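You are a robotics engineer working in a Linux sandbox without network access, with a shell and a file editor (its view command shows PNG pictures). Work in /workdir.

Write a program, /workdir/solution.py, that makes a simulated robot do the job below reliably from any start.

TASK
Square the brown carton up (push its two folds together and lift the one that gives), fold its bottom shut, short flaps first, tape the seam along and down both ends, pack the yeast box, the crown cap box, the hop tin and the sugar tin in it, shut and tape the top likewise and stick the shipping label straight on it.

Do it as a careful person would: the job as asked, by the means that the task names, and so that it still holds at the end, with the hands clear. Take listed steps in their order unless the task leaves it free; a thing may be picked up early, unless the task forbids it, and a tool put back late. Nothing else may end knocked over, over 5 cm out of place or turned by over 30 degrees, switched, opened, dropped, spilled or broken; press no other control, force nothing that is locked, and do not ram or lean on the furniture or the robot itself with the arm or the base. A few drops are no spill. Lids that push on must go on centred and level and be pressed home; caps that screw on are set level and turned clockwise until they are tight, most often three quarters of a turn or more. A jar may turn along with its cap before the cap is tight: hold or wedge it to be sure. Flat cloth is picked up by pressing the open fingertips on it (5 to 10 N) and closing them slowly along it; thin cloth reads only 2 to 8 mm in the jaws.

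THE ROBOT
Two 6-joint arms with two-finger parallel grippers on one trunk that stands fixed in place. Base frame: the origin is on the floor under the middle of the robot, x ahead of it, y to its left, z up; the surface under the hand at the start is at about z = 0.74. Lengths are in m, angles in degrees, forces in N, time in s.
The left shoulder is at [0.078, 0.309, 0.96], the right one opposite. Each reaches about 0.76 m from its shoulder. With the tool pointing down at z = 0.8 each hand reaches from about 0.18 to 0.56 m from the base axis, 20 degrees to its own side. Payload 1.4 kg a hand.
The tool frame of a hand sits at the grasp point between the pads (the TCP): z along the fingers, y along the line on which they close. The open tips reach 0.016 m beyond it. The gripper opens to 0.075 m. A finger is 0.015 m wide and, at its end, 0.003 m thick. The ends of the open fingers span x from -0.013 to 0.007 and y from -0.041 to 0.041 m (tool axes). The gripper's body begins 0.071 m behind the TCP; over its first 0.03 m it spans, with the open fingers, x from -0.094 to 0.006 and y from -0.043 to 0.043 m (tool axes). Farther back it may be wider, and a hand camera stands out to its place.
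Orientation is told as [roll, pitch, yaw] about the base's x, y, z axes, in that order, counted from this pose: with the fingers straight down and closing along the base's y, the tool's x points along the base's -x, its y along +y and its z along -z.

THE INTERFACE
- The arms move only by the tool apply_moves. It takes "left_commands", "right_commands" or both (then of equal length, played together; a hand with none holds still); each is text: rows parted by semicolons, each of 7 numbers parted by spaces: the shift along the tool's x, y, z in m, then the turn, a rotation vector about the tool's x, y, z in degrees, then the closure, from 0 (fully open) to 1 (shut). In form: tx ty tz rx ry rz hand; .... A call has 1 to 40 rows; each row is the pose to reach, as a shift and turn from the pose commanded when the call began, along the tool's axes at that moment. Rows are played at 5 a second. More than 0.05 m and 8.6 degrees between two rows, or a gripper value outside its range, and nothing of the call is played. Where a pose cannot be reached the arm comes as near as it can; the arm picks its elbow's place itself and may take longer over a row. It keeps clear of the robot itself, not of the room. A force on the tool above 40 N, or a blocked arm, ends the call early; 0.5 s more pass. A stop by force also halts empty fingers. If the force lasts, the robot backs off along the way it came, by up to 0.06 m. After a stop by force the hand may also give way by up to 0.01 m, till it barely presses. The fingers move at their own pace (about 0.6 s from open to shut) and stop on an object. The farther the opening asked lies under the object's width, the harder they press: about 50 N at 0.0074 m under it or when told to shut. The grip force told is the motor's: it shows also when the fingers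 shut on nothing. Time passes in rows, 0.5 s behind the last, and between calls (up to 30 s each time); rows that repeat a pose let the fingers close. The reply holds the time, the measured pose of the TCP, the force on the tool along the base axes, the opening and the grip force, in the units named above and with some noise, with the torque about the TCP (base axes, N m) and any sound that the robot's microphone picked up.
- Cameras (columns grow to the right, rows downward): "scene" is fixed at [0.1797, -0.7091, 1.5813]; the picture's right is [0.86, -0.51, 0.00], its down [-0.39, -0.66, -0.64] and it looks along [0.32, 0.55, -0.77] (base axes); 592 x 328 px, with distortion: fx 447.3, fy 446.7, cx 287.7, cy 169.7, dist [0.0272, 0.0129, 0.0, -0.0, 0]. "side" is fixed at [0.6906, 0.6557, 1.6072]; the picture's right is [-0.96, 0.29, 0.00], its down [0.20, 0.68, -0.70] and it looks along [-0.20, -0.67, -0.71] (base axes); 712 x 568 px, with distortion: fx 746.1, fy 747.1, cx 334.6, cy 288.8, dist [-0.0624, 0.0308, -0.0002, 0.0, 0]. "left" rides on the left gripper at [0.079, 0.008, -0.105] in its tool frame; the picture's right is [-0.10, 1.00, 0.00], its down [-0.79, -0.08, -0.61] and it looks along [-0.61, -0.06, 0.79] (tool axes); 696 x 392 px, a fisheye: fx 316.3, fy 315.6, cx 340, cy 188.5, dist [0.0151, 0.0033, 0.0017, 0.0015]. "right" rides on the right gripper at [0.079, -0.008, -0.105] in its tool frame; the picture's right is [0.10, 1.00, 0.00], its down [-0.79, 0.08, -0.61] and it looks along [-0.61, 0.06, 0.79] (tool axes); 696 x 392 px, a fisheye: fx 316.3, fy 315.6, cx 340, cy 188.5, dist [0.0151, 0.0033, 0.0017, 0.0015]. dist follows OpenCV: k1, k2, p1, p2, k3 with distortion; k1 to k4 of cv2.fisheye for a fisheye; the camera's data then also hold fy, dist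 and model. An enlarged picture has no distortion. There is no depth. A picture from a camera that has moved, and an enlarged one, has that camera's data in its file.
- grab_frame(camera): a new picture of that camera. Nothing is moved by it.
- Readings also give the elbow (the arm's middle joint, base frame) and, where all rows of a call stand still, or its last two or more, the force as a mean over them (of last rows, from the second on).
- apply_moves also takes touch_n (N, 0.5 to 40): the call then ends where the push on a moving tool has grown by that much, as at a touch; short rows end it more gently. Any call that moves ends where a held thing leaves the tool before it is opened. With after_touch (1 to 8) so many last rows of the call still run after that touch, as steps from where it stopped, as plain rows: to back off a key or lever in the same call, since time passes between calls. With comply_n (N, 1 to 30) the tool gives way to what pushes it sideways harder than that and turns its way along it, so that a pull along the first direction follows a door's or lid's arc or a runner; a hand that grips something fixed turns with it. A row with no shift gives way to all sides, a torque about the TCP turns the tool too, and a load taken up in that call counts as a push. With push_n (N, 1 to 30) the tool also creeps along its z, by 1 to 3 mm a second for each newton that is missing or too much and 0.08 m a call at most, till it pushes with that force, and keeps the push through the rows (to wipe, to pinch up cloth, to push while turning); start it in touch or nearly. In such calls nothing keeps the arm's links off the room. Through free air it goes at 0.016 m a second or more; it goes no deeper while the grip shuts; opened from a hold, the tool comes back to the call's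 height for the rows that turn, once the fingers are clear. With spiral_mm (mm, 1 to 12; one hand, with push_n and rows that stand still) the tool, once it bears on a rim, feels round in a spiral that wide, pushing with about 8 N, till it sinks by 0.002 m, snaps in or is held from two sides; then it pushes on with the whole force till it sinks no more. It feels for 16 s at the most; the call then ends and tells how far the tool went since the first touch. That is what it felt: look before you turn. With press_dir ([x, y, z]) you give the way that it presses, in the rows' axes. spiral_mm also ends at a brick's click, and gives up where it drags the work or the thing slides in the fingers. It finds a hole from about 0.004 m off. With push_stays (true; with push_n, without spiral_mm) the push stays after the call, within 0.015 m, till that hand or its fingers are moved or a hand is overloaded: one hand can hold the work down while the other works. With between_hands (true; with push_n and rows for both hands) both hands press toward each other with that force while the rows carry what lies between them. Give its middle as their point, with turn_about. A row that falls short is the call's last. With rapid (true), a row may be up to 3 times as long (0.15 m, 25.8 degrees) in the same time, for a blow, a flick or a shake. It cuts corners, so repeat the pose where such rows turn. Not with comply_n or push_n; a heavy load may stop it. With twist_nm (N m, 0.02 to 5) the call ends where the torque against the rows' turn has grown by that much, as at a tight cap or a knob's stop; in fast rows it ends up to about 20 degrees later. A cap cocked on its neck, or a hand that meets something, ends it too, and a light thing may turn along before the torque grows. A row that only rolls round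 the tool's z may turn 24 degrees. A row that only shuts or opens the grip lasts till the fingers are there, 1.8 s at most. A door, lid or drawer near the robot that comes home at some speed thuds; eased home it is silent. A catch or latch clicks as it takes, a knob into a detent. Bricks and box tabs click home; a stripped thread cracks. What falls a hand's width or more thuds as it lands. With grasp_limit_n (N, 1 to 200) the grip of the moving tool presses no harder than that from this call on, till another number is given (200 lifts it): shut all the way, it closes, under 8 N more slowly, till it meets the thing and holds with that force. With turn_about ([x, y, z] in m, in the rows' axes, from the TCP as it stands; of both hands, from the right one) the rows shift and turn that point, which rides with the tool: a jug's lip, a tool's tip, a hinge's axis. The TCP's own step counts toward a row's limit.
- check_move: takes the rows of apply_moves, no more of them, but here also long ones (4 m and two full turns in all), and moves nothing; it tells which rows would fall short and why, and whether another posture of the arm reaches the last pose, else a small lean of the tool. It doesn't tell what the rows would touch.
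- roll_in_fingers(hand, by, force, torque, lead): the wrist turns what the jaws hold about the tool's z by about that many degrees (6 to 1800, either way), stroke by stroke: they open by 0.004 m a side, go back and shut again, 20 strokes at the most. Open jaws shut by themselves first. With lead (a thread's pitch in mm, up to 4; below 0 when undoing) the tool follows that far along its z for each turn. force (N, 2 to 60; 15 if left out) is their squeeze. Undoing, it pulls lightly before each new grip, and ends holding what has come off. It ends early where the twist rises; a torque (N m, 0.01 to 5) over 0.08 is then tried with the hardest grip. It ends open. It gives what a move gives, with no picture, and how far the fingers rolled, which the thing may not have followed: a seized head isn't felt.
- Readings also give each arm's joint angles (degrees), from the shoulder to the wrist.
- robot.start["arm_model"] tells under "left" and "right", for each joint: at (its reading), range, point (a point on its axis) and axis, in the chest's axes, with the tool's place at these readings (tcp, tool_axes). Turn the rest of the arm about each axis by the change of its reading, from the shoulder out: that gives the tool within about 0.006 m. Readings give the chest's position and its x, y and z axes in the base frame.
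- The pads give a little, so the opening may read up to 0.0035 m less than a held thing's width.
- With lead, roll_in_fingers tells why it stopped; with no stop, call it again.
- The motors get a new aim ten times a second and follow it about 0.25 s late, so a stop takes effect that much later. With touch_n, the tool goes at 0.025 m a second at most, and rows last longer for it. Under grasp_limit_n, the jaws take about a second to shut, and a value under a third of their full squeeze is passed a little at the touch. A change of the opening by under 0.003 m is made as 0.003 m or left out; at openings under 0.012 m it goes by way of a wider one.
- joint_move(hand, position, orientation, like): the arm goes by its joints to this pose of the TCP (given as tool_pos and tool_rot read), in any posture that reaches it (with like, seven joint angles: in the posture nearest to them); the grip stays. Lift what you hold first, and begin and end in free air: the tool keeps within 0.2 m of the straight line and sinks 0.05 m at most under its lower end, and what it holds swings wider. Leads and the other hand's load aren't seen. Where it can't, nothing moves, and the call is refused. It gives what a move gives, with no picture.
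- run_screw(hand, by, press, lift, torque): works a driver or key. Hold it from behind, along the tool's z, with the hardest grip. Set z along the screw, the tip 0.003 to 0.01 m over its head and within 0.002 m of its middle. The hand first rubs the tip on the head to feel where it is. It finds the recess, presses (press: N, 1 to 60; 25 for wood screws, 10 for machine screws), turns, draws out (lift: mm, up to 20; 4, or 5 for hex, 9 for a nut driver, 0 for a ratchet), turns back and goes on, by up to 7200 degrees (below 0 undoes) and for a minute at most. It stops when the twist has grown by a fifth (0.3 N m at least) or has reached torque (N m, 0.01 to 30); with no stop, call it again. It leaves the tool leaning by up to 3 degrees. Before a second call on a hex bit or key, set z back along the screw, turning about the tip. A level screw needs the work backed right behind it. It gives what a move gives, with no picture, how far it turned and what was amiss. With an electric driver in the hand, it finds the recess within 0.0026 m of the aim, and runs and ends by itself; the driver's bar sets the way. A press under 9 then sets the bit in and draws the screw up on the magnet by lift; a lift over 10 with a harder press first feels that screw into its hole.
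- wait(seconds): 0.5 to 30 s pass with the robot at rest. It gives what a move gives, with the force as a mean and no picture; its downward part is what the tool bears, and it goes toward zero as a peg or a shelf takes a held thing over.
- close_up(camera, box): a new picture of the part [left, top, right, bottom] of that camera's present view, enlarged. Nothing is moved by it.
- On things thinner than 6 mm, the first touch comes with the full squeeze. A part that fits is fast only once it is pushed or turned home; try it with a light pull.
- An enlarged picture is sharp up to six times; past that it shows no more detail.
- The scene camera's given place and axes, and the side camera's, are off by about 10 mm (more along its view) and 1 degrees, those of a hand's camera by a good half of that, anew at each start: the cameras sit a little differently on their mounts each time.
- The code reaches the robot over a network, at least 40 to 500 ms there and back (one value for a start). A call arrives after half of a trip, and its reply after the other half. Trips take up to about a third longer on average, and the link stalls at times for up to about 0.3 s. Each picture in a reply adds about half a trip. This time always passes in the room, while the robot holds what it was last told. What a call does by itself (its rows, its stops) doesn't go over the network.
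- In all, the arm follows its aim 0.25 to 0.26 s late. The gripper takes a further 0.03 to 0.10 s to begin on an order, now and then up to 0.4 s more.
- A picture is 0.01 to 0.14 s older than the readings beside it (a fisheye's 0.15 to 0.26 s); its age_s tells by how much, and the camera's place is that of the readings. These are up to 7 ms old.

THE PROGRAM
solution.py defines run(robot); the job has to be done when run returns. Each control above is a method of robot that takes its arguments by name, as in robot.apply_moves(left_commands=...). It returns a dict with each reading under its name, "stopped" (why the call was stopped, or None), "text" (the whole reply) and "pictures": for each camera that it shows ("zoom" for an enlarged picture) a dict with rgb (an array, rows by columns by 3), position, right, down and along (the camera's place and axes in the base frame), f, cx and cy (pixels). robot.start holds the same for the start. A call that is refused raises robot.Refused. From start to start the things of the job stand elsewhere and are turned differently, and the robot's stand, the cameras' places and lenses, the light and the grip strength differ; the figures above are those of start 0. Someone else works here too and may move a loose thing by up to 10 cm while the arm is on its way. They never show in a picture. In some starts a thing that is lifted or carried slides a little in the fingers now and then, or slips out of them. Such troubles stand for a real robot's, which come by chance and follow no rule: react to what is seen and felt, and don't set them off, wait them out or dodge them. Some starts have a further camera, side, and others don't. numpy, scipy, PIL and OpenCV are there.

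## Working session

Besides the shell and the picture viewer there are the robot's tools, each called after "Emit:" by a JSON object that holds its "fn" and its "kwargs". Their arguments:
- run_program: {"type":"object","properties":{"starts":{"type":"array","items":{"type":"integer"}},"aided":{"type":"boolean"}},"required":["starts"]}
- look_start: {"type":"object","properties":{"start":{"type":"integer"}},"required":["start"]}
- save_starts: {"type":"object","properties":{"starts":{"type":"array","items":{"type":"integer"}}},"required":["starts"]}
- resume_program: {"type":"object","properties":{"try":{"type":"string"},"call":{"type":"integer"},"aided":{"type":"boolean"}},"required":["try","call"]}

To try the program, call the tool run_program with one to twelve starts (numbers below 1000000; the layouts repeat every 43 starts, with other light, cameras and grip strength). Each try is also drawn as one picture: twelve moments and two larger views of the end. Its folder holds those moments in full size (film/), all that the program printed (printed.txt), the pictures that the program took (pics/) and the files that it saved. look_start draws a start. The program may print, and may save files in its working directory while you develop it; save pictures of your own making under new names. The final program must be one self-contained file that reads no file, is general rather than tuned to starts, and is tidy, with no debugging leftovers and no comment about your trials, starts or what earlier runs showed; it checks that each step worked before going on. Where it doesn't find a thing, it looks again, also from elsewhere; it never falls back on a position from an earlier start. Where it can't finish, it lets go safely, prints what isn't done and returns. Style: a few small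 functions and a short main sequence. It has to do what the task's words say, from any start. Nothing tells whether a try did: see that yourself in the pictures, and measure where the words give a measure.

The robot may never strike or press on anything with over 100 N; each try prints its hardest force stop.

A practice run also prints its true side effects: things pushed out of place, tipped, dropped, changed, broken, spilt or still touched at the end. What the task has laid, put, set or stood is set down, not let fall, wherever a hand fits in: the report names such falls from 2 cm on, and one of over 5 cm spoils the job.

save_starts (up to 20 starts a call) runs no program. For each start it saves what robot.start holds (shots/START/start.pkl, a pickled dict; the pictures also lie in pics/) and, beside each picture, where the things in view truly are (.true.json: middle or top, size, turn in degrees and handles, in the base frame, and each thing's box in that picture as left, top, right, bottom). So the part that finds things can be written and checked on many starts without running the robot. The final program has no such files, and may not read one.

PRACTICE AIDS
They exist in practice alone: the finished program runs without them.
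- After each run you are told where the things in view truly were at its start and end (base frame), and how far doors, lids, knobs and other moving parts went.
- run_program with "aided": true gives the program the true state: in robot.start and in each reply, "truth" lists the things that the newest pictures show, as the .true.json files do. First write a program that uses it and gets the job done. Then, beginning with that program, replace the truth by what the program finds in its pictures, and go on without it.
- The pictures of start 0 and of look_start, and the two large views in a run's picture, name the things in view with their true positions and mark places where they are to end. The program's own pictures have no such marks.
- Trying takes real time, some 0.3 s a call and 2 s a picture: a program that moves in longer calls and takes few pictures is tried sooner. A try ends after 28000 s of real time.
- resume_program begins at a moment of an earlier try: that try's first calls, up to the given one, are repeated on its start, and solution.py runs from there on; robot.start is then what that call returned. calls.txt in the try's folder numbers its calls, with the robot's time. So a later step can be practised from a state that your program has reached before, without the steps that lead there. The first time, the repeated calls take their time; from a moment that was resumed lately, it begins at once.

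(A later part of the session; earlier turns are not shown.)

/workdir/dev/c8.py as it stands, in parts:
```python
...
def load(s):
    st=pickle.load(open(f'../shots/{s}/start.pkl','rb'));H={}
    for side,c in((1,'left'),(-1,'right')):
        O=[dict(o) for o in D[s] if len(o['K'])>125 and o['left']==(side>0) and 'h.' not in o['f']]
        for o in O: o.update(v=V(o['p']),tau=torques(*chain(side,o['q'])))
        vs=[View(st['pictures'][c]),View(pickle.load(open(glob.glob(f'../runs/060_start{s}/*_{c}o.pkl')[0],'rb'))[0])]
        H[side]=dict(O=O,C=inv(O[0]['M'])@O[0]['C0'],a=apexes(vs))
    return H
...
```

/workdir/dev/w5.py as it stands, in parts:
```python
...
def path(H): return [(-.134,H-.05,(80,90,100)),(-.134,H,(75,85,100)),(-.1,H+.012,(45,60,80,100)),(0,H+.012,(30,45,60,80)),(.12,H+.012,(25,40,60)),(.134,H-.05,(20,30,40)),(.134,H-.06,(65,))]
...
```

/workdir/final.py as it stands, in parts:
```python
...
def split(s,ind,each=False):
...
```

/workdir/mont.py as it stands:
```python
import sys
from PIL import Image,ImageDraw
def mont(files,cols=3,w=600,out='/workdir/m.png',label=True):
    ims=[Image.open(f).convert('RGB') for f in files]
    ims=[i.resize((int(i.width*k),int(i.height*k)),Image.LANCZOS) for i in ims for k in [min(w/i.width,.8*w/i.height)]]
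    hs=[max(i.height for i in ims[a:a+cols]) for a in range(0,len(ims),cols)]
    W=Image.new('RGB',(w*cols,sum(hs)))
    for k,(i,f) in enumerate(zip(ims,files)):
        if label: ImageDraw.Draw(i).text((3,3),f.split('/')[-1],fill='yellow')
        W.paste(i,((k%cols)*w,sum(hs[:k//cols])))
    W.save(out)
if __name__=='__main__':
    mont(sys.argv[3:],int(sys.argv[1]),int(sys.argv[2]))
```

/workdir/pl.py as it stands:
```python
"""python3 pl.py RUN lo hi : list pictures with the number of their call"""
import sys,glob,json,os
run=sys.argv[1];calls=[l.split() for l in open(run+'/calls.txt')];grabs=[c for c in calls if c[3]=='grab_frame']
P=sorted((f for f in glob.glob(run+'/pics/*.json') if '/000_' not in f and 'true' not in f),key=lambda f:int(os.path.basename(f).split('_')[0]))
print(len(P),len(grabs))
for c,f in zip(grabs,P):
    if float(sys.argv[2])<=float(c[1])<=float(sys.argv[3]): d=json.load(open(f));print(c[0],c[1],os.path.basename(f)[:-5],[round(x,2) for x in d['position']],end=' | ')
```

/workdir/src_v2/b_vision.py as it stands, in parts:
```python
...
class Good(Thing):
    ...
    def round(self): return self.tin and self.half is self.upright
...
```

```bash
cd /workdir && ls runs/078_start152 runs/078_start152/film && python3 pl.py runs/078_start152 0 5000
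```

```text
runs/078_start152:
calls.txt
film
film.png
pics
printed.txt
solution.py

runs/078_start152/film:
00_0s.png
01_79s.png
02_114s.png
03_253s.png
04_362s.png
05_500s.png
06_547s.png
07_677s.png
08_764s.png
09_875s.png
10_905s.png
11_956s.png
177 177
2 2.8 002_left [0.18, 0.31, 1.09] | 3 3.1 003_right [0.18, -0.31, 1.1] | 5 5.6 006_left [0.3, 0.31, 1.06] | 6 6.0 007_right [0.3, -0.31, 1.06] | 8 8.4 009_left [0.31, 0.21, 1.0] | 9 8.8 010_right [0.31, -0.21, 1.0] | 11 11.6 013_left [0.25, 0.32, 0.98] | 12 12.0 014_right [0.25, -0.31, 0.99] | 14 16.1 016_left [0.34, 0.41, 0.91] | 15 16.4 018_right [0.34, -0.41, 0.91] | 17 19.2 020_left [0.23, 0.5, 0.92] | 18 19.6 021_right [0.22, -0.5, 0.92] | 20 22.4 024_left [0.15, 0.26, 0.91] | 21 22.7 025_right [0.15, -0.26, 0.91] | 23 26.0 027_left [0.24, 0.25, 1.13] | 24 26.4 028_right [0.24, -0.25, 1.13] | 25 27.1 029_scene [0.73, -0.77, 1.93] | 28 43.9 033_left [0.4, 0.23, 0.95] | 34 56.4 041_left [0.2, 0.47, 0.95] | 36 60.7 044_left [0.45, 0.19, 0.88] | 42 73.9 052_left [0.34, 0.31, 0.88] | 44 79.3 055_left [0.35, 0.15, 0.93] | 45 79.6 056_right [0.27, -0.22, 0.92] | 46 80.0 057_scene [0.73, -0.77, 1.93] | 49 85.8 061_left [0.31, 0.19, 0.91] | 50 86.1 062_right [0.3, -0.19, 0.92] | 51 86.4 063_scene [0.73, -0.77, 1.93] | 53 89.4 065_left [0.3, 0.18, 0.92] | 54 89.7 066_right [0.31, -0.19, 0.92] | 55 90.1 067_scene [0.73, -0.77, 1.93] | 57 96.2 070_left [0.37, 0.31, 0.89] | 58 96.5 071_right [0.23, -0.29, 0.84] | 59 96.9 072_scene [0.73, -0.77, 1.93] | 68 117.5 083_left [0.24, 0.37, 1.11] | 69 117.8 084_right [0.32, -0.26, 1.03] | 70 118.2 085_scene [0.73, -0.77, 1.93] | 94 231.3 116_left [0.23, 0.37, 1.11] | 95 231.7 117_right [0.24, -0.37, 1.11] | 96 232.0 118_scene [0.73, -0.77, 1.93] | 97 232.9 119_left [0.23, 0.37, 1.11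] | 98 233.3 120_right [0.24, -0.37, 1.11] | 99 233.6 121_scene [0.73, -0.77, 1.93] | 111 252.6 134_left [0.23, 0.37, 1.11] | 112 252.9 135_right [0.23, -0.37, 1.11] | 113 253.2 136_scene [0.73, -0.77, 1.93] | 114 254.2 137_left [0.23, 0.37, 1.11] | 115 254.5 138_right [0.23, -0.37, 1.11] | 116 254.8 139_scene [0.73, -0.77, 1.93] | 129 283.5 153_left [0.23, 0.37, 1.11] | 130 283.9 155_right [0.24, -0.37, 1.11] | 131 284.3 156_scene [0.73, -0.77, 1.93] | 132 285.3 157_left [0.23, 0.37, 1.11] | 133 285.6 158_right [0.24, -0.37, 1.11] | 134 285.9 159_scene [0.73, -0.77, 1.93] | 140 301.1 165_left [0.23, 0.38, 1.11] | 141 301.5 167_right [0.24, -0.37, 1.11] | 142 301.8 168_scene [0.73, -0.77, 1.93] | 152 328.6 179_left [0.23, 0.37, 1.11] | 153 328.9 180_right [0.24, -0.37, 1.11] | 154 329.2 181_scene [0.73, -0.77, 1.93] | 156 333.9 183_right [0.23, -0.5, 0.91] | 163 349.8 191_right [0.24, -0.56, 0.91] | 165 353.6 193_left [0.23, 0.37, 1.11] | 166 353.9 194_right [0.24, -0.37, 1.11] | 167 354.3 195_scene [0.73, -0.77, 1.93] | 170 361.9 198_left [0.23, 0.1, 0.99] | 171 362.2 199_scene [0.73, -0.77, 1.93] | 173 370.0 201_right [0.42, -0.35, 0.99] | 179 389.0 208_right [0.56, -0.14, 1.02] | 180 389.8 209_right [0.56, -0.14, 1.02] | 182 392.4 211_right [0.54, -0.14, 1.03] | 184 395.7 213_right [0.55, -0.14, 1.03] | 186 398.4 215_right [0.55, -0.14, 1.07] | 188 401.6 217_right [0.54, -0.14, 1.1] | 190 404.3 219_right [0.5, -0.12, 1.09] | 195 414.9 225_right [0.47, -0.11, 1.09] | 197 419.6 227_right [0.32, -0.06, 1.08] | 199 423.4 229_right [0.21, -0.03, 1.07] | 201 426.9 231_right [0.16, -0.01, 1.04] | 204 430.8 235_right [0.18, -0.02, 1.03] | 206 434.2 237_right [0.18, -0.02, 1.01] | 208 436.9 239_right [0.2, -0.03, 1.01] | 216 460.3 248_right [0.41, -0.36, 0.99] | 218 462.8 250_left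 [0.18, 0.15, 1.07] | 219 463.1 251_scene [0.73, -0.77, 1.93] | 220 464.1 252_left [0.18, 0.15, 1.07] | 222 471.4 254_left [0.23, 0.37, 1.11] | 223 471.7 255_right [0.24, -0.37, 1.11] | 224 472.0 256_scene [0.73, -0.77, 1.93] | 234 499.4 267_left [0.23, 0.37, 1.11] | 235 499.7 268_right [0.24, -0.37, 1.11] | 236 500.0 269_scene [0.73, -0.77, 1.93] | 244 523.3 277_left [0.23, 0.37, 1.11] | 245 523.6 278_right [0.24, -0.37, 1.11] | 246 524.0 279_scene [0.73, -0.77, 1.93] | 247 525.0 280_left [0.23, 0.37, 1.11] | 248 525.3 281_right [0.24, -0.37, 1.11] | 249 525.6 282_scene [0.73, -0.77, 1.93] | 250 526.6 283_left [0.23, 0.37, 1.11] | 251 526.9 284_right [0.24, -0.37, 1.11] | 252 527.2 285_scene [0.73, -0.77, 1.93] | 264 546.4 297_left [0.23, 0.37, 1.11] | 265 546.7 298_right [0.24, -0.37, 1.11] | 266 547.1 299_scene [0.73, -0.77, 1.93] | 268 553.8 301_left [0.34, 0.36, 0.94] | 277 577.1 311_left [0.37, 0.18, 1.08] | 279 580.2 313_left [0.24, 0.38, 1.11] | 280 580.5 314_right [0.24, -0.37, 1.11] | 281 580.9 315_scene [0.73, -0.77, 1.93] | 283 587.2 317_left [0.43, 0.35, 0.94] | 292 610.0 326_left [0.37, 0.19, 1.08] | 294 613.2 329_left [0.24, 0.37, 1.11] | 295 613.5 330_right [0.24, -0.37, 1.11] | 296 613.8 331_scene [0.73, -0.77, 1.93] | 298 618.4 333_left [0.31, 0.29, 0.96] | 307 638.8 342_left [0.37, 0.18, 1.08] | 309 641.9 344_left [0.23, 0.37, 1.11] | 310 642.2 345_right [0.24, -0.37, 1.11] | 311 642.5 346_scene [0.73, -0.77, 1.93] | 313 648.0 348_left [0.21, 0.4, 0.95] | 318 660.7 353_left [0.21, 0.4, 0.95] | 320 664.2 355_left [0.26, 0.46, 0.95] | 329 684.8 365_left [0.36, 0.19, 1.08] | 331 687.8 367_left [0.23, 0.37, 1.11] | 332 688.2 368_right [0.24, -0.37, 1.11] | 333 688.5 369_scene [0.73, -0.77, 1.93] | 334 689.4 370_left [0.23, 0.37, 1.11] | 335 689.8 371_right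 [0.24, -0.37, 1.11] | 336 690.1 372_scene [0.73, -0.77, 1.93] | 349 719.4 385_left [0.23, 0.37, 1.11] | 350 719.7 386_right [0.24, -0.37, 1.1] | 351 720.0 387_scene [0.73, -0.77, 1.93] | 352 720.9 388_left [0.23, 0.37, 1.11] | 353 721.2 389_right [0.24, -0.37, 1.1] | 354 721.6 390_scene [0.73, -0.77, 1.93] | 360 736.0 396_left [0.23, 0.37, 1.11] | 361 736.3 397_right [0.24, -0.37, 1.1] | 362 736.6 398_scene [0.73, -0.77, 1.93] | 372 763.4 408_left [0.23, 0.37, 1.11] | 373 763.7 409_right [0.24, -0.37, 1.11] | 374 764.0 410_scene [0.73, -0.77, 1.93] | 375 765.0 411_left [0.23, 0.37, 1.11] | 376 765.3 412_right [0.24, -0.37, 1.11] | 377 765.6 413_scene [0.73, -0.77, 1.93] | 380 773.5 416_left [0.22, 0.1, 0.91] | 381 773.9 417_scene [0.73, -0.77, 1.93] | 383 782.3 419_right [0.41, -0.35, 0.99] | 389 801.3 425_right [0.57, -0.15, 0.95] | 390 802.1 426_right [0.57, -0.15, 0.95] | 392 804.7 428_right [0.55, -0.14, 0.95] | 394 808.1 430_right [0.55, -0.14, 0.95] | 396 810.9 432_right [0.55, -0.14, 0.98] | 398 814.0 434_right [0.55, -0.14, 1.01] | 400 816.8 437_right [0.51, -0.13, 1.01] | 405 827.1 442_right [0.47, -0.12, 1.0] | 407 831.9 444_right [0.32, -0.08, 1.0] | 409 835.6 446_right [0.2, -0.04, 0.98] | 411 839.2 448_right [0.16, -0.03, 0.96] | 414 843.1 451_right [0.18, -0.04, 0.95] | 416 846.4 453_right [0.18, -0.04, 0.93] | 418 849.2 455_right [0.2, -0.05, 0.93] | 426 872.5 464_right [0.41, -0.36, 0.99] | 428 875.0 466_left [0.17, 0.14, 0.98] | 429 875.3 467_scene [0.73, -0.77, 1.93] | 430 876.2 468_left [0.17, 0.14, 0.98] | 432 882.9 470_right [0.25, -0.57, 0.91] | 439 898.5 477_right [0.23, -0.5, 0.9] | 441 902.3 479_left [0.23, 0.37, 1.11] | 442 902.6 480_right [0.24, -0.37, 1.11] | 443 903.0 481_scene [0.73, -0.77, 1.93] | 444 903.9 482_left [0.23, 0.37, 1.11] | 445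 904.2 483_right [0.24, -0.37, 1.11] | 446 904.7 484_scene [0.73, -0.77, 1.93] | 449 910.5 487_right [0.47, -0.49, 0.93] | 468 955.4 507_left [0.23, 0.37, 1.11] | 469 955.7 508_right [0.24, -0.37, 1.11] | 470 956.0 509_scene [0.73, -0.77, 1.93] | 
```

```bash
cd /workdir && tail -60 solution.py
```

```text
def put_back(job):
    """Set the gun or a good that is still in a hand down where it was taken."""
    gun = job.gun
    if gun.grip is not None and job.right.gap > 0.012:
        rise(job, job.right, job.right.aim[2, 3] + 0.09)
        job.go({job.right: shift(y=max(-0.15, -0.3 - job.right.aim[1, 3])) @ job.right.aim})
        lay_gun(job, gun.frame)
    for good in job.goods:
        if good.grip is not None and job.left.gap > 0.03:
            rise(job, job.left, 1.0)
            set_down(job, good, good.values)


def let_go(job):
    """Set down whatever the hands hold, open them and stand them aside."""
    job.wait(0.5)
    put_back(job)
    for good in job.goods:
        good.released |= good.grip is not None
    for thing in job.loose:
        thing.grip = None
    job.go({arm: [arm.pose, (None, 0), None] for arm in job.arms}, speed=0.1, hold=1, grasp_limit_n=200)
    job.go({arm: raised(arm.aim @ shift(z=-0.03), 0.02) for arm in job.arms}, speed=0.08)
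    job.go({arm: raised(arm.aim, max(0.02, 1.07 - arm.aim[2, 3])) for arm in job.arms}, speed=0.12)
    for arm in job.arms:
        job.jump(arm, mirrored(arm, *WATCH))


def attempt(job, name, step, tries=6):
    """Do a step; after trouble, let go, look round and begin it again. Tells whether it got done."""
    for again in range(tries):
        try:
            if again:
                let_go(job)
            if again and job.table and step is not survey:
                find_all(job, look_round(job, OVERLOOK))
            step(job)
            return True
        except Exception as trouble:
            print(f'Trouble in {name}: {trouble}')
    return False


def give_up(job, todo):
    """Leave everything lying safely, with the hands clear, and say what is not done."""
    for name, step, tries in (
        ('letting go', let_go, 2), ('putting the tape gun back', return_gun, 2), ('letting go', let_go, 1)
    ):
        attempt(job, name, step, tries)
    print('Not done:', ', '.join(todo))


def run(robot):
    job = Job(robot)
    for number, (name, step) in enumerate(STEPS):
        if not attempt(job, name, step):
            give_up(job, [name for name, _ in STEPS[number:]])
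            return
    print('The carton is packed, taped and labelled.')
```

```bash
cd /workdir && cat > pick.py <<'E'
import sys,glob,json,os
from mont import mont
import numpy as np
def pics(run):
    P=sorted((f for f in glob.glob(run+'/pics/*_left.json') if '/000_' not in f and 'true' not in f),key=lambda f:int(os.path.basename(f).split('_')[0]))
    return [(f[:-5]+'.png',json.load(open(f))['position']) for f in P]
for run in sorted(glob.glob('runs/078_start*')):
    L=pics(run)
    ins=[f for f,p in L if p[0]>.3 and p[1]<.27 and p[2]>1.03 and int(os.path.basename(f).split('_')[0])>200]
    tp=[(os.path.basename(f)[:3],[round(x,2) for x in p]) for f,p in L if p[0]<.26 and p[1]<.24 and int(os.path.basename(f).split('_')[0])>150]
    print(run,[os.path.basename(f)[:3] for f in ins],tp)
E
python3 pick.py
```

```text
runs/078_start142 ['306', '322', '337', '352'] [('193', [0.2, 0.09, 0.99]), ('246', [0.14, 0.12, 1.06]), ('248', [0.14, 0.12, 1.06]), ('403', [0.2, 0.09, 0.9]), ('452', [0.15, 0.13, 0.98]), ('454', [0.15, 0.13, 0.98])]
runs/078_start143 ['293', '309', '325', '341'] [('181', [0.21, 0.1, 0.99]), ('233', [0.16, 0.14, 1.06]), ('235', [0.16, 0.14, 1.06]), ('392', [0.21, 0.09, 0.91]), ('440', [0.17, 0.15, 0.98]), ('442', [0.17, 0.15, 0.98])]
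runs/078_start144 ['384', '399', '424', '439'] [('195', [0.23, 0.09, 0.99]), ('247', [0.19, 0.16, 1.06]), ('249', [0.19, 0.16, 1.06]), ('274', [0.21, 0.1, 0.99]), ('325', [0.18, 0.16, 1.06]), ('327', [0.18, 0.16, 1.06]), ('490', [0.22, 0.1, 0.91]), ('540', [0.18, 0.15, 0.98]), ('542', [0.18, 0.15, 0.98])]
runs/078_start145 ['304', '321', '336', '351'] [('192', [0.23, 0.1, 0.99]), ('244', [0.18, 0.14, 1.06]), ('246', [0.18, 0.14, 1.06]), ('402', [0.22, 0.1, 0.9]), ('450', [0.17, 0.13, 0.98]), ('452', [0.17, 0.13, 0.98])]
runs/078_start146 ['295', '311', '342', '357', '372'] [('183', [0.23, 0.1, 0.99]), ('235', [0.18, 0.15, 1.06]), ('237', [0.18, 0.15, 1.06]), ('423', [0.24, 0.1, 0.9]), ('473', [0.19, 0.15, 0.98]), ('475', [0.19, 0.15, 0.98])]
runs/078_start147 ['324', '340', '355', '370'] [('212', [0.23, 0.11, 0.99]), ('264', [0.18, 0.15, 1.06]), ('266', [0.18, 0.15, 1.06]), ('315', [0.25, 0.2, 0.94]), ('421', [0.23, 0.1, 0.91]), ('469', [0.18, 0.15, 0.98]), ('471', [0.18, 0.15, 0.98])]
runs/078_start148 ['391', '406', '421', '436'] [('209', [0.22, 0.11, 0.99]), ('281', [0.22, 0.11, 0.99]), ('332', [0.18, 0.15, 1.07]), ('334', [0.18, 0.15, 1.07]), ('487', [0.22, 0.11, 0.91]), ('537', [0.17, 0.15, 0.98]), ('539', [0.17, 0.15, 0.98])]
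runs/078_start149 ['314', '329', '344', '359'] [('202', [0.22, 0.09, 0.99]), ('254', [0.17, 0.14, 1.06]), ('256', [0.17, 0.14, 1.06]), ('410', [0.22, 0.09, 0.91]), ('460', [0.16, 0.12, 0.98]), ('462', [0.16, 0.12, 0.98])]
runs/078_start150 ['320', '336', '351', '366'] [('208', [0.23, 0.1, 0.99]), ('261', [0.18, 0.14, 1.06]), ('263', [0.18, 0.14, 1.06]), ('417', [0.22, 0.1, 0.91]), ('466', [0.18, 0.14, 0.98]), ('468', [0.18, 0.14, 0.98])]
runs/078_start151 ['310', '325', '357', '372', '387'] [('197', [0.23, 0.11, 0.99]), ('250', [0.18, 0.16, 1.06]), ('252', [0.18, 0.16, 1.06]), ('438', [0.23, 0.11, 0.91]), ('488', [0.18, 0.16, 0.98]), ('490', [0.18, 0.16, 0.98])]
runs/078_start152 ['311', '326', '342', '365'] [('198', [0.23, 0.1, 0.99]), ('250', [0.18, 0.15, 1.07]), ('252', [0.18, 0.15, 1.07]), ('416', [0.22, 0.1, 0.91]), ('466', [0.17, 0.14, 0.98]), ('468', [0.17, 0.14, 0.98])]
runs/078_start153 ['335', '350', '365', '380'] [('224', [0.23, 0.11, 0.99]), ('276', [0.17, 0.14, 1.06]), ('278', [0.17, 0.14, 1.06]), ('371', [0.21, 0.18, 0.95]), ('431', [0.22, 0.1, 0.91]), ('479', [0.17, 0.14, 0.98]), ('481', [0.17, 0.14, 0.98])]
```

```bash
cd /workdir && python3 mont.py 3 620 runs/078_start142/pics/352_left.png runs/078_start143/pics/341_left.png runs/078_start144/pics/439_left.png runs/078_start145/pics/351_left.png runs/078_start146/pics/372_left.png runs/078_start147/pics/370_left.png runs/078_start148/pics/436_left.png runs/078_start149/pics/359_left.png runs/078_start150/pics/366_left.png runs/078_start151/pics/387_left.png runs/078_start152/pics/365_left.png runs/078_start153/pics/380_left.png
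```

```text
(no output)
```

View /workdir/m.png

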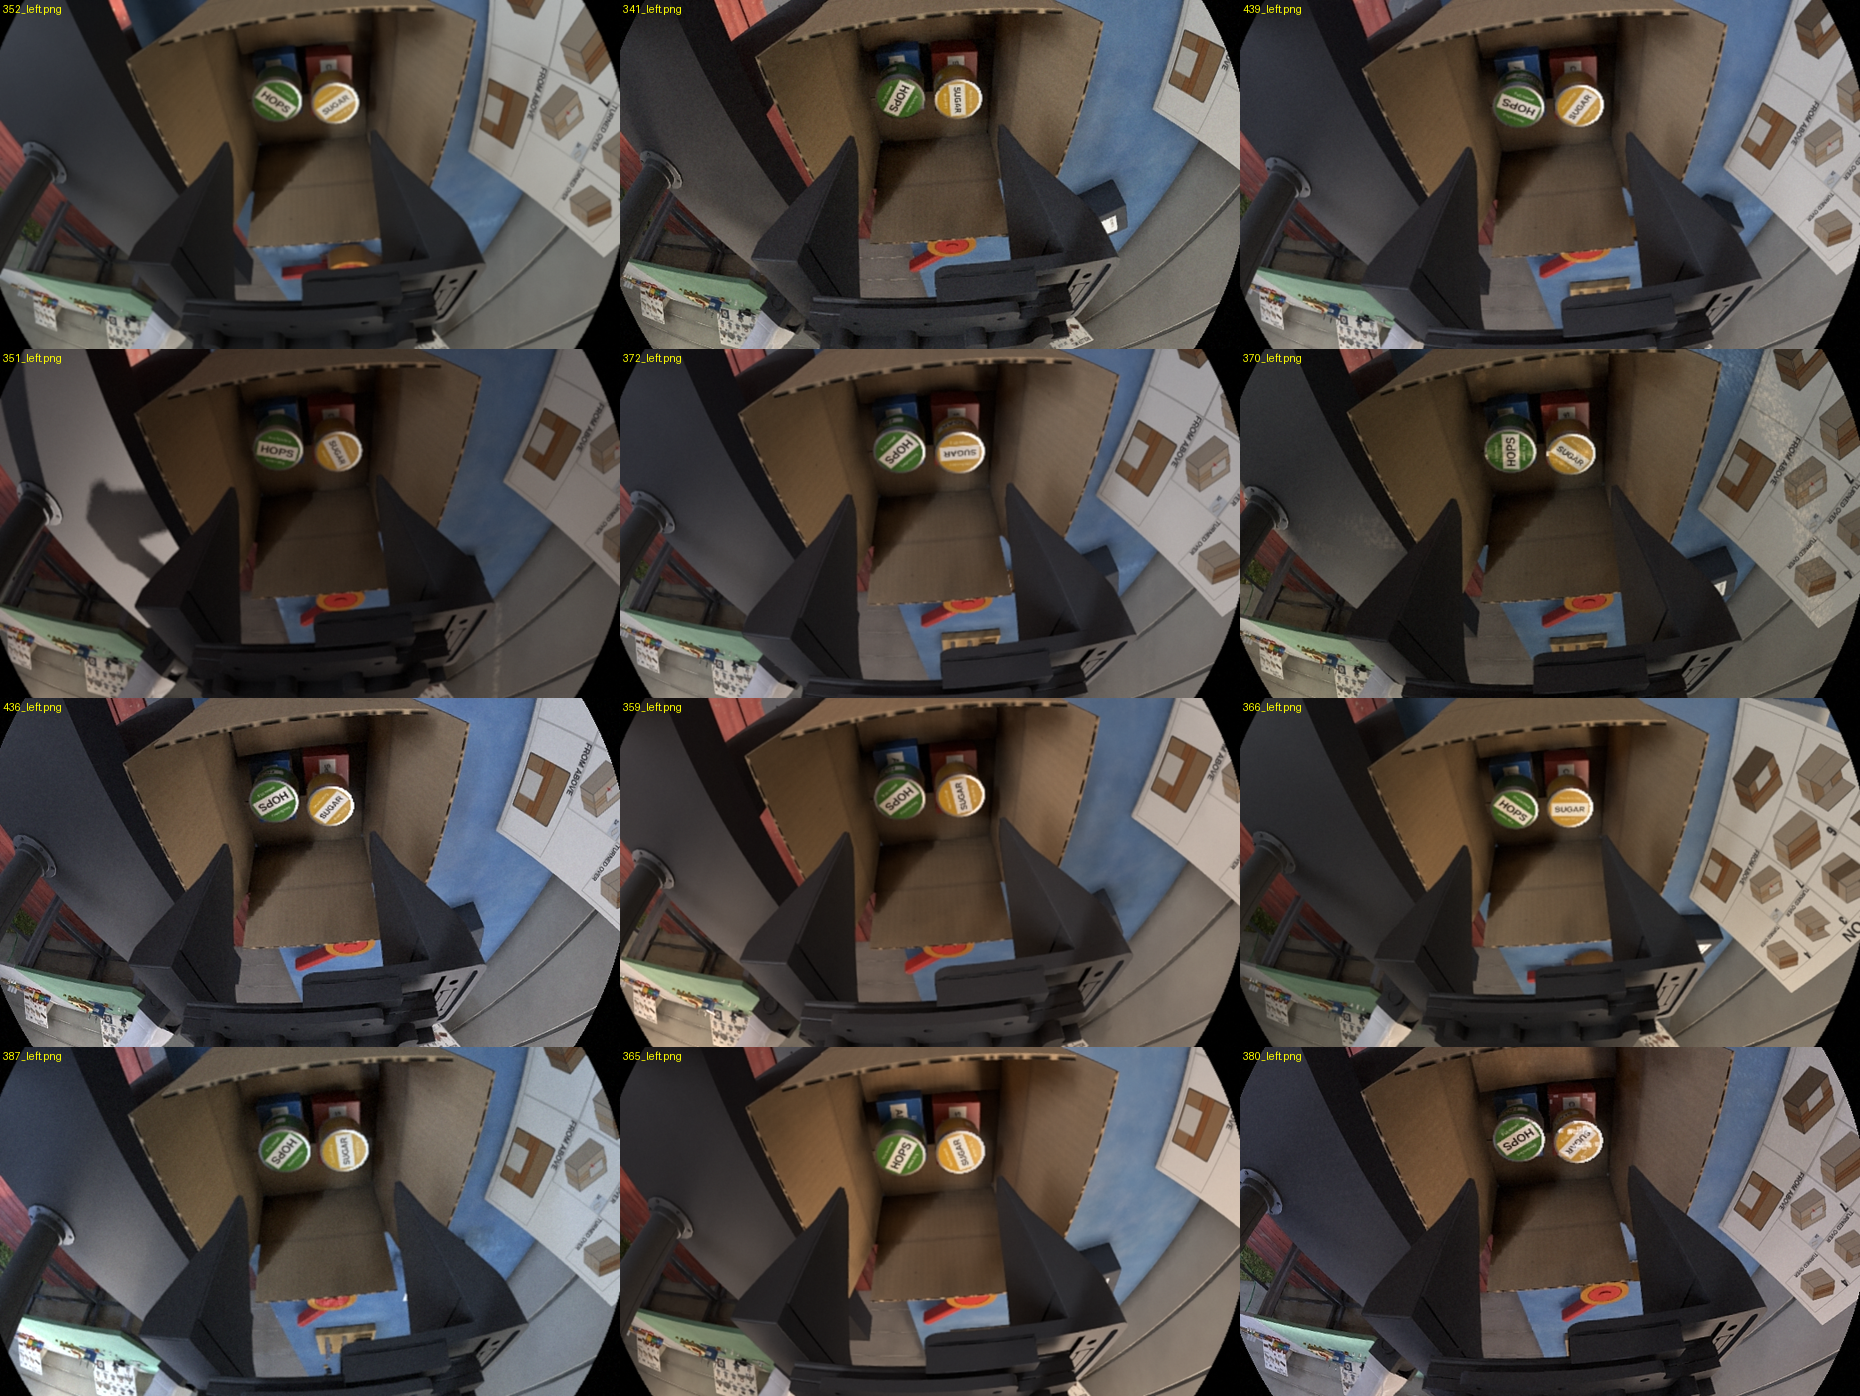

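```bash
cd /workdir && python3 mont.py 3 620 runs/078_start142/pics/248_left.png runs/078_start143/pics/235_left.png runs/078_start144/pics/327_left.png runs/078_start145/pics/246_left.png runs/078_start146/pics/237_left.png runs/078_start147/pics/266_left.png runs/078_start148/pics/334_left.png runs/078_start149/pics/256_left.png runs/078_start150/pics/263_left.png runs/078_start151/pics/252_left.png runs/078_start152/pics/252_left.png runs/078_start153/pics/278_left.png && cp m.png m_bottom.png && python3 mont.py 3 620 runs/078_start142/pics/454_left.png runs/078_start143/pics/442_left.png runs/078_start144/pics/542_left.png runs/078_start145/pics/452_left.png runs/078_start146/pics/475_left.png runs/078_start147/pics/471_left.png runs/078_start148/pics/539_left.png runs/078_start149/pics/462_left.png runs/078_start150/pics/468_left.png runs/078_start151/pics/490_left.png runs/078_start152/pics/468_left.png runs/078_start153/pics/481_left.png && cp m.png m_top.png
```

```text
(no output)
```

View /workdir/m_bottom.png

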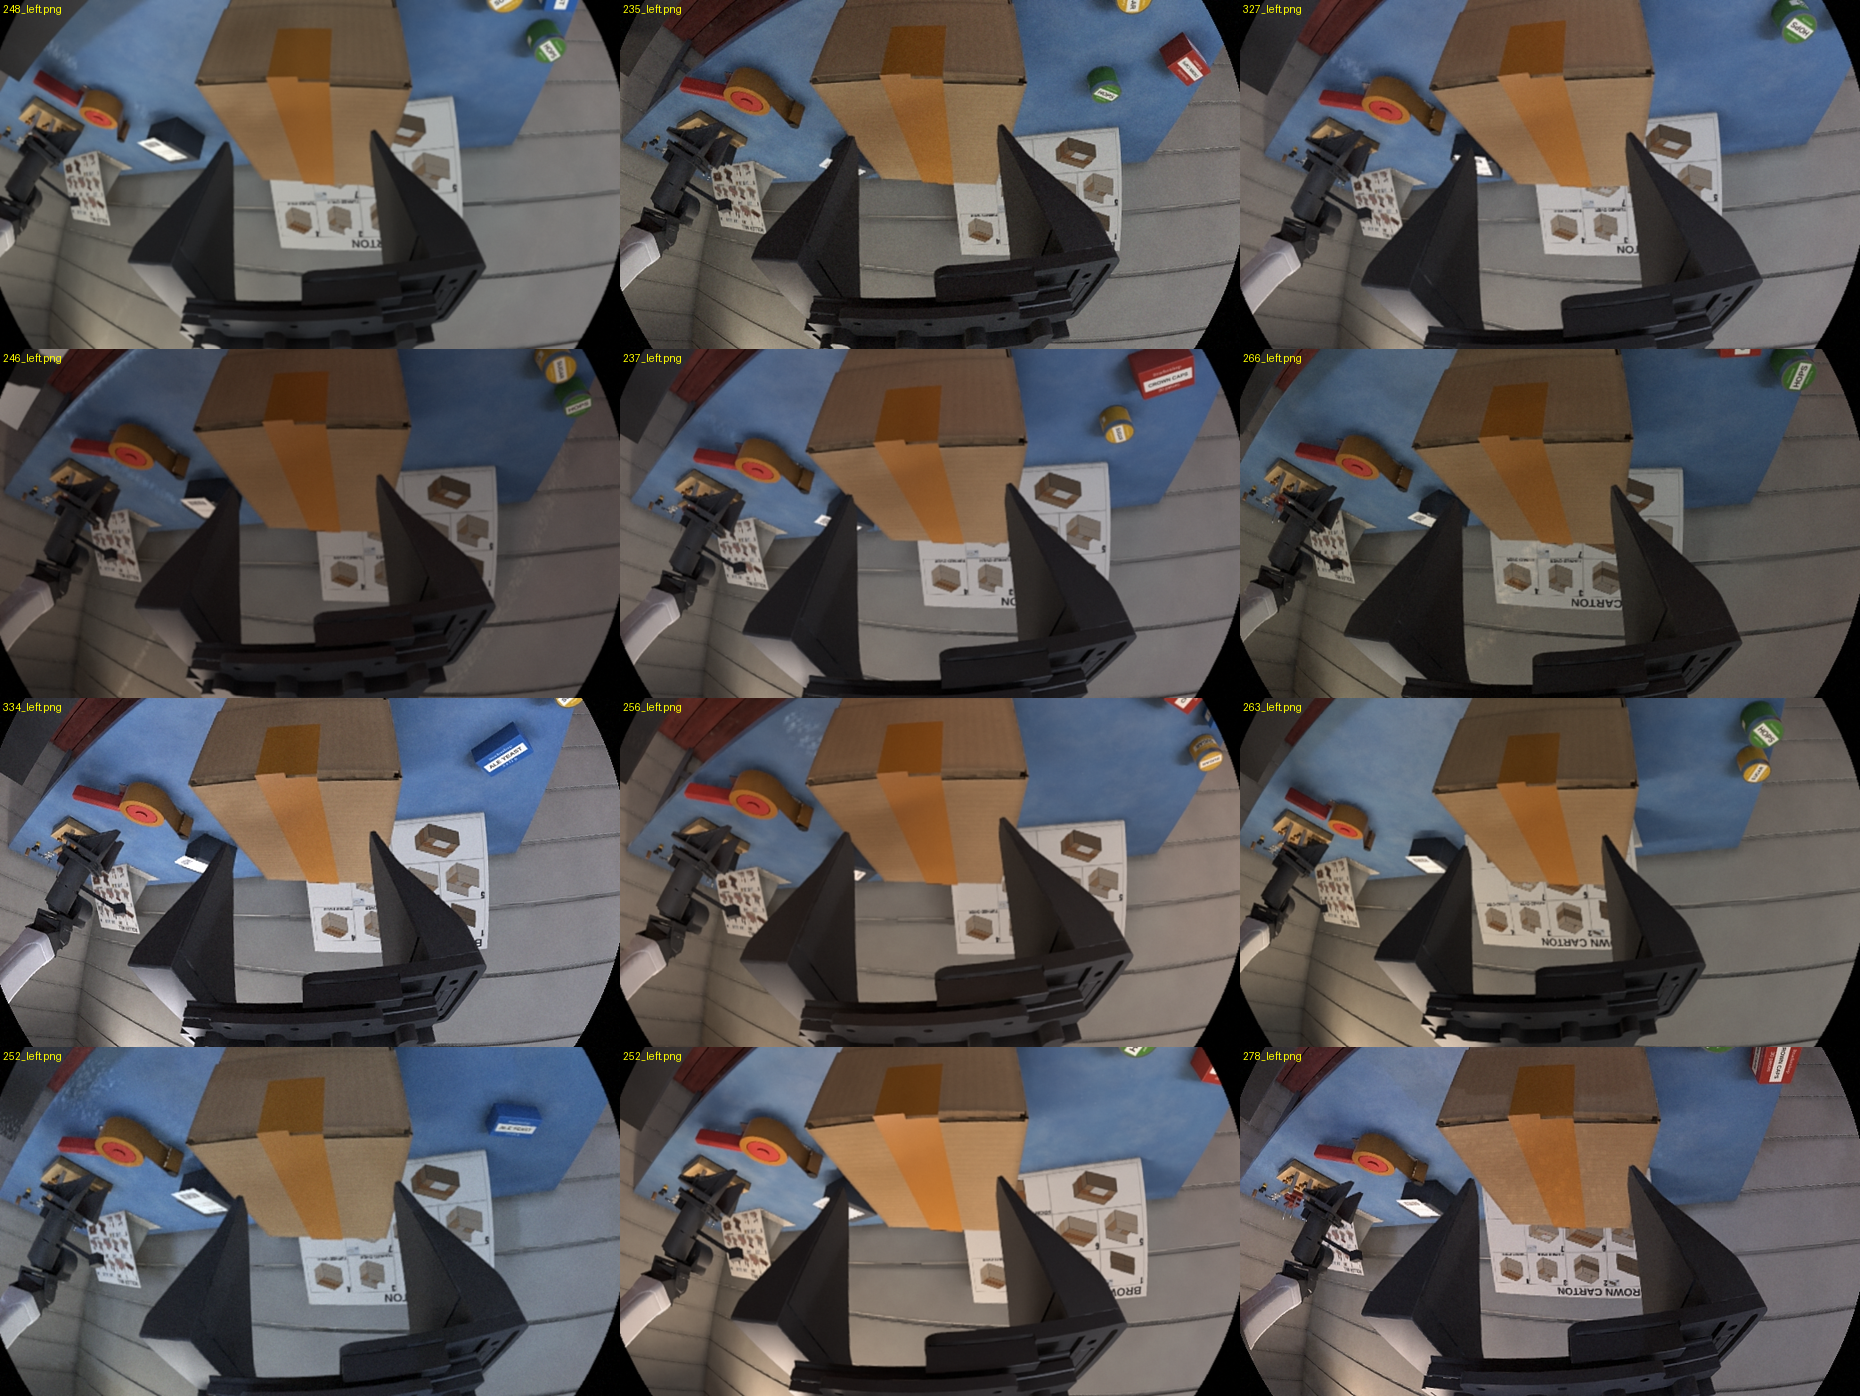

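View /workdir/m_top.png

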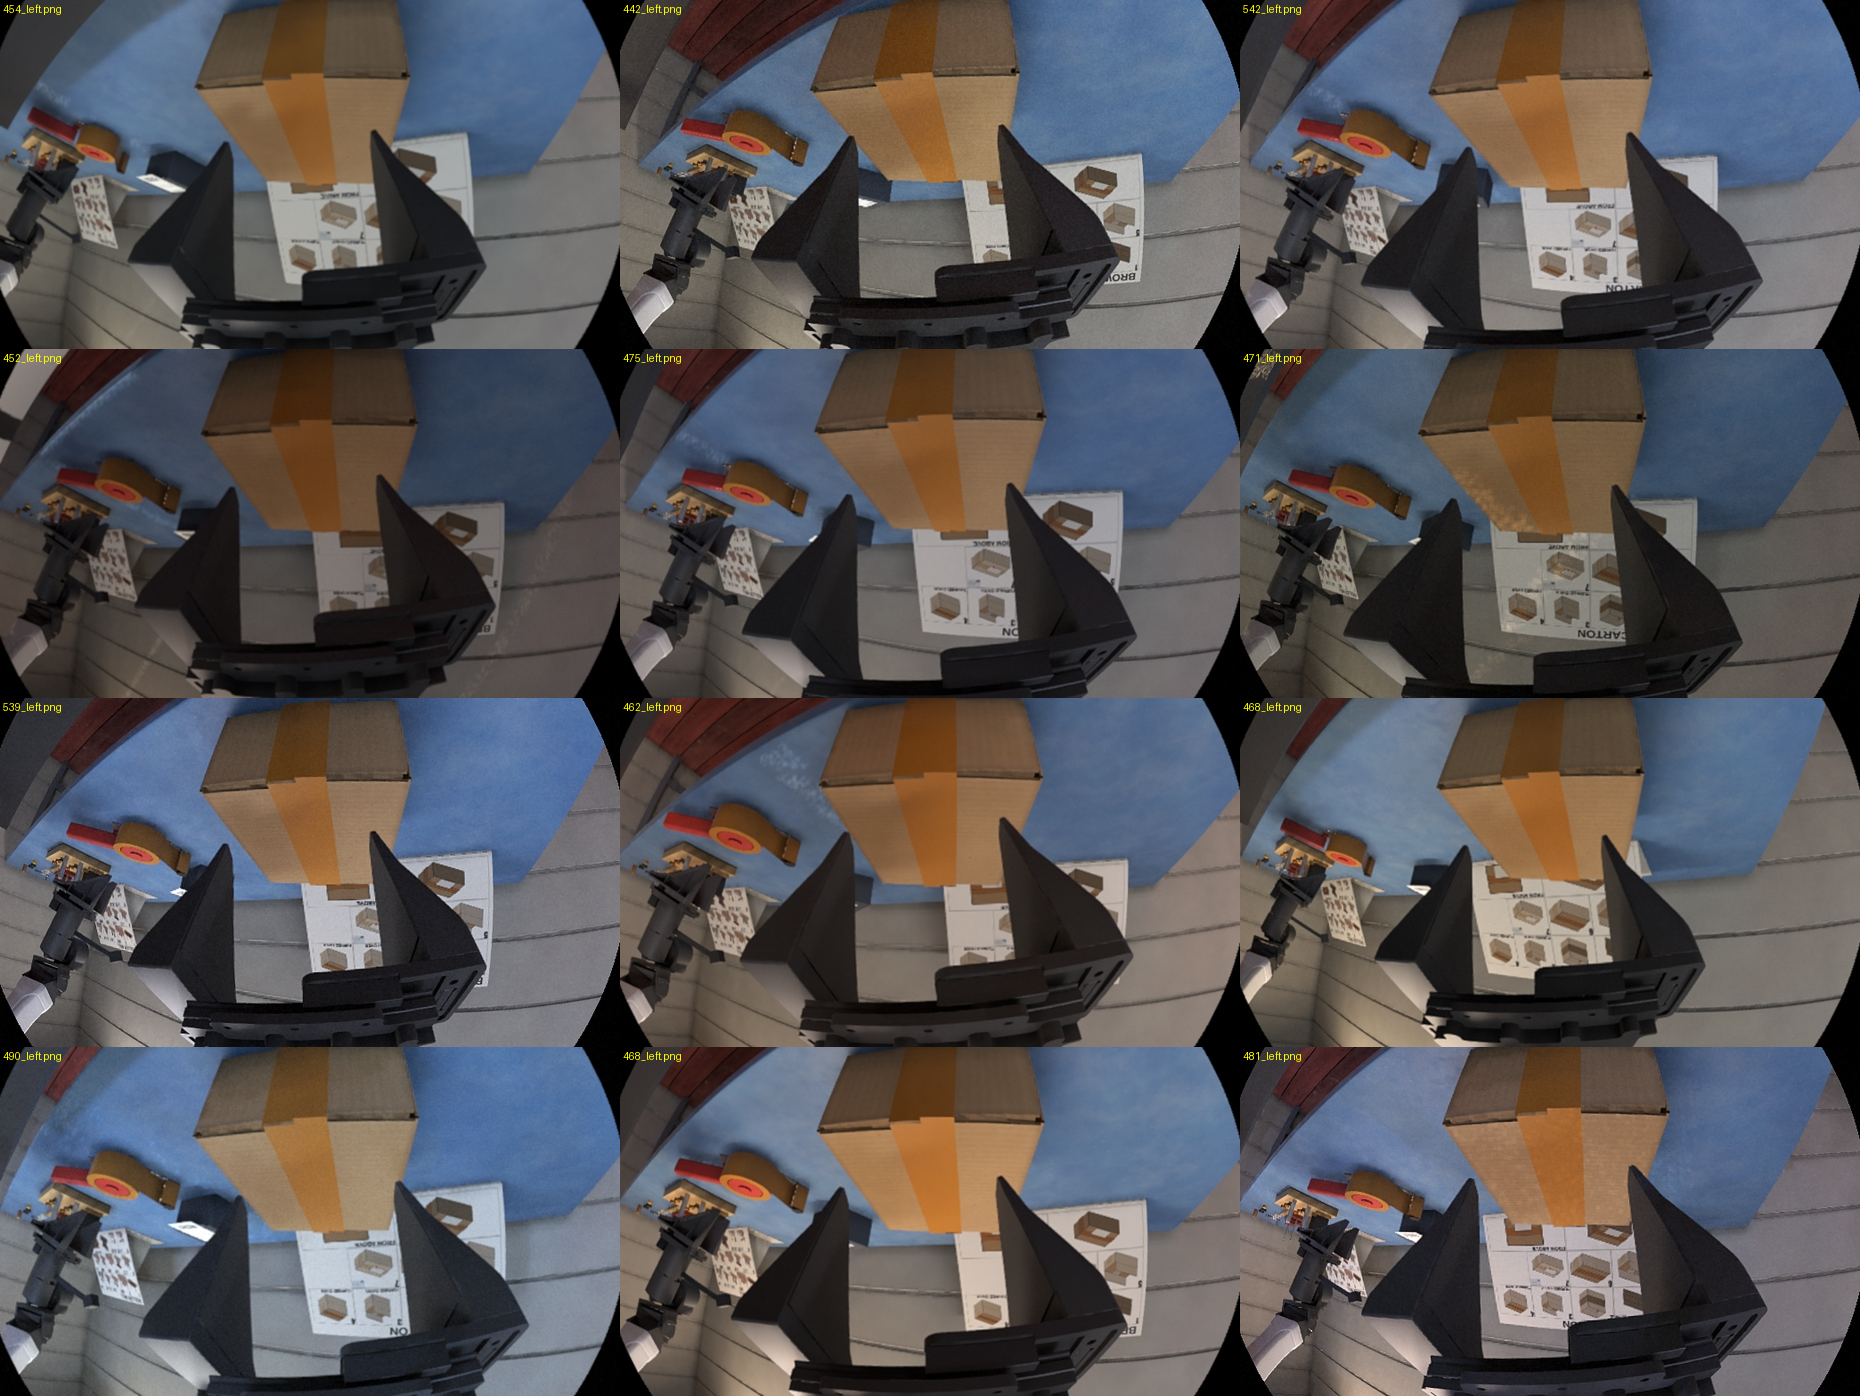

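```bash
cd /workdir && ls runs/078_start144/pics | tail -8; ls runs/078_start148/pics | grep -c side; for s in $(seq 142 153); do echo $s $(ls runs/078_start$s/pics | grep -c 'side.png') $(cat runs/078_start$s/printed.txt | tr '\n' '|'); done; grep -n "def tape_lies\|def check_tape\|def taped\|def .*tape" solution.py
```

```text
561_right.json
561_right.png
580_left.json
580_left.png
581_right.json
581_right.png
582_scene.json
582_scene.png
2
142 1 The carton is packed, taped and labelled.|
143 1 The carton is packed, taped and labelled.|
144 1 Trouble in taping the bottom: the tape does not lie all along the seam|The carton is packed, taped and labelled.|
145 1 The carton is packed, taped and labelled.|
146 1 Trouble in packing: stopped in row 4 (left hand): the held thing left the tool; the commanded pose is now the measured one|The carton is packed, taped and labelled.|
147 1 The carton is packed, taped and labelled.|
148 1 Trouble in taping the bottom: stopped in row 31 (right hand): the held thing left the tool; the commanded pose is now the measured one|The carton is packed, taped and labelled.|
149 1 The carton is packed, taped and labelled.|
150 1 The carton is packed, taped and labelled.|
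151 1 Trouble in packing: stopped in row 6 (left hand): the held thing left the tool; the commanded pose is now the measured one|The carton is packed, taped and labelled.|
152 1 The carton is packed, taped and labelled.|
153 1 The carton is packed, taped and labelled.|
1895:def tape_far_end(job):
1906:def tape_top(job):
1924:def tape_near_end(job):
1963:def run_tape(job):
1977:def tape_seen(job):
1990:def tape_seam(job):
```

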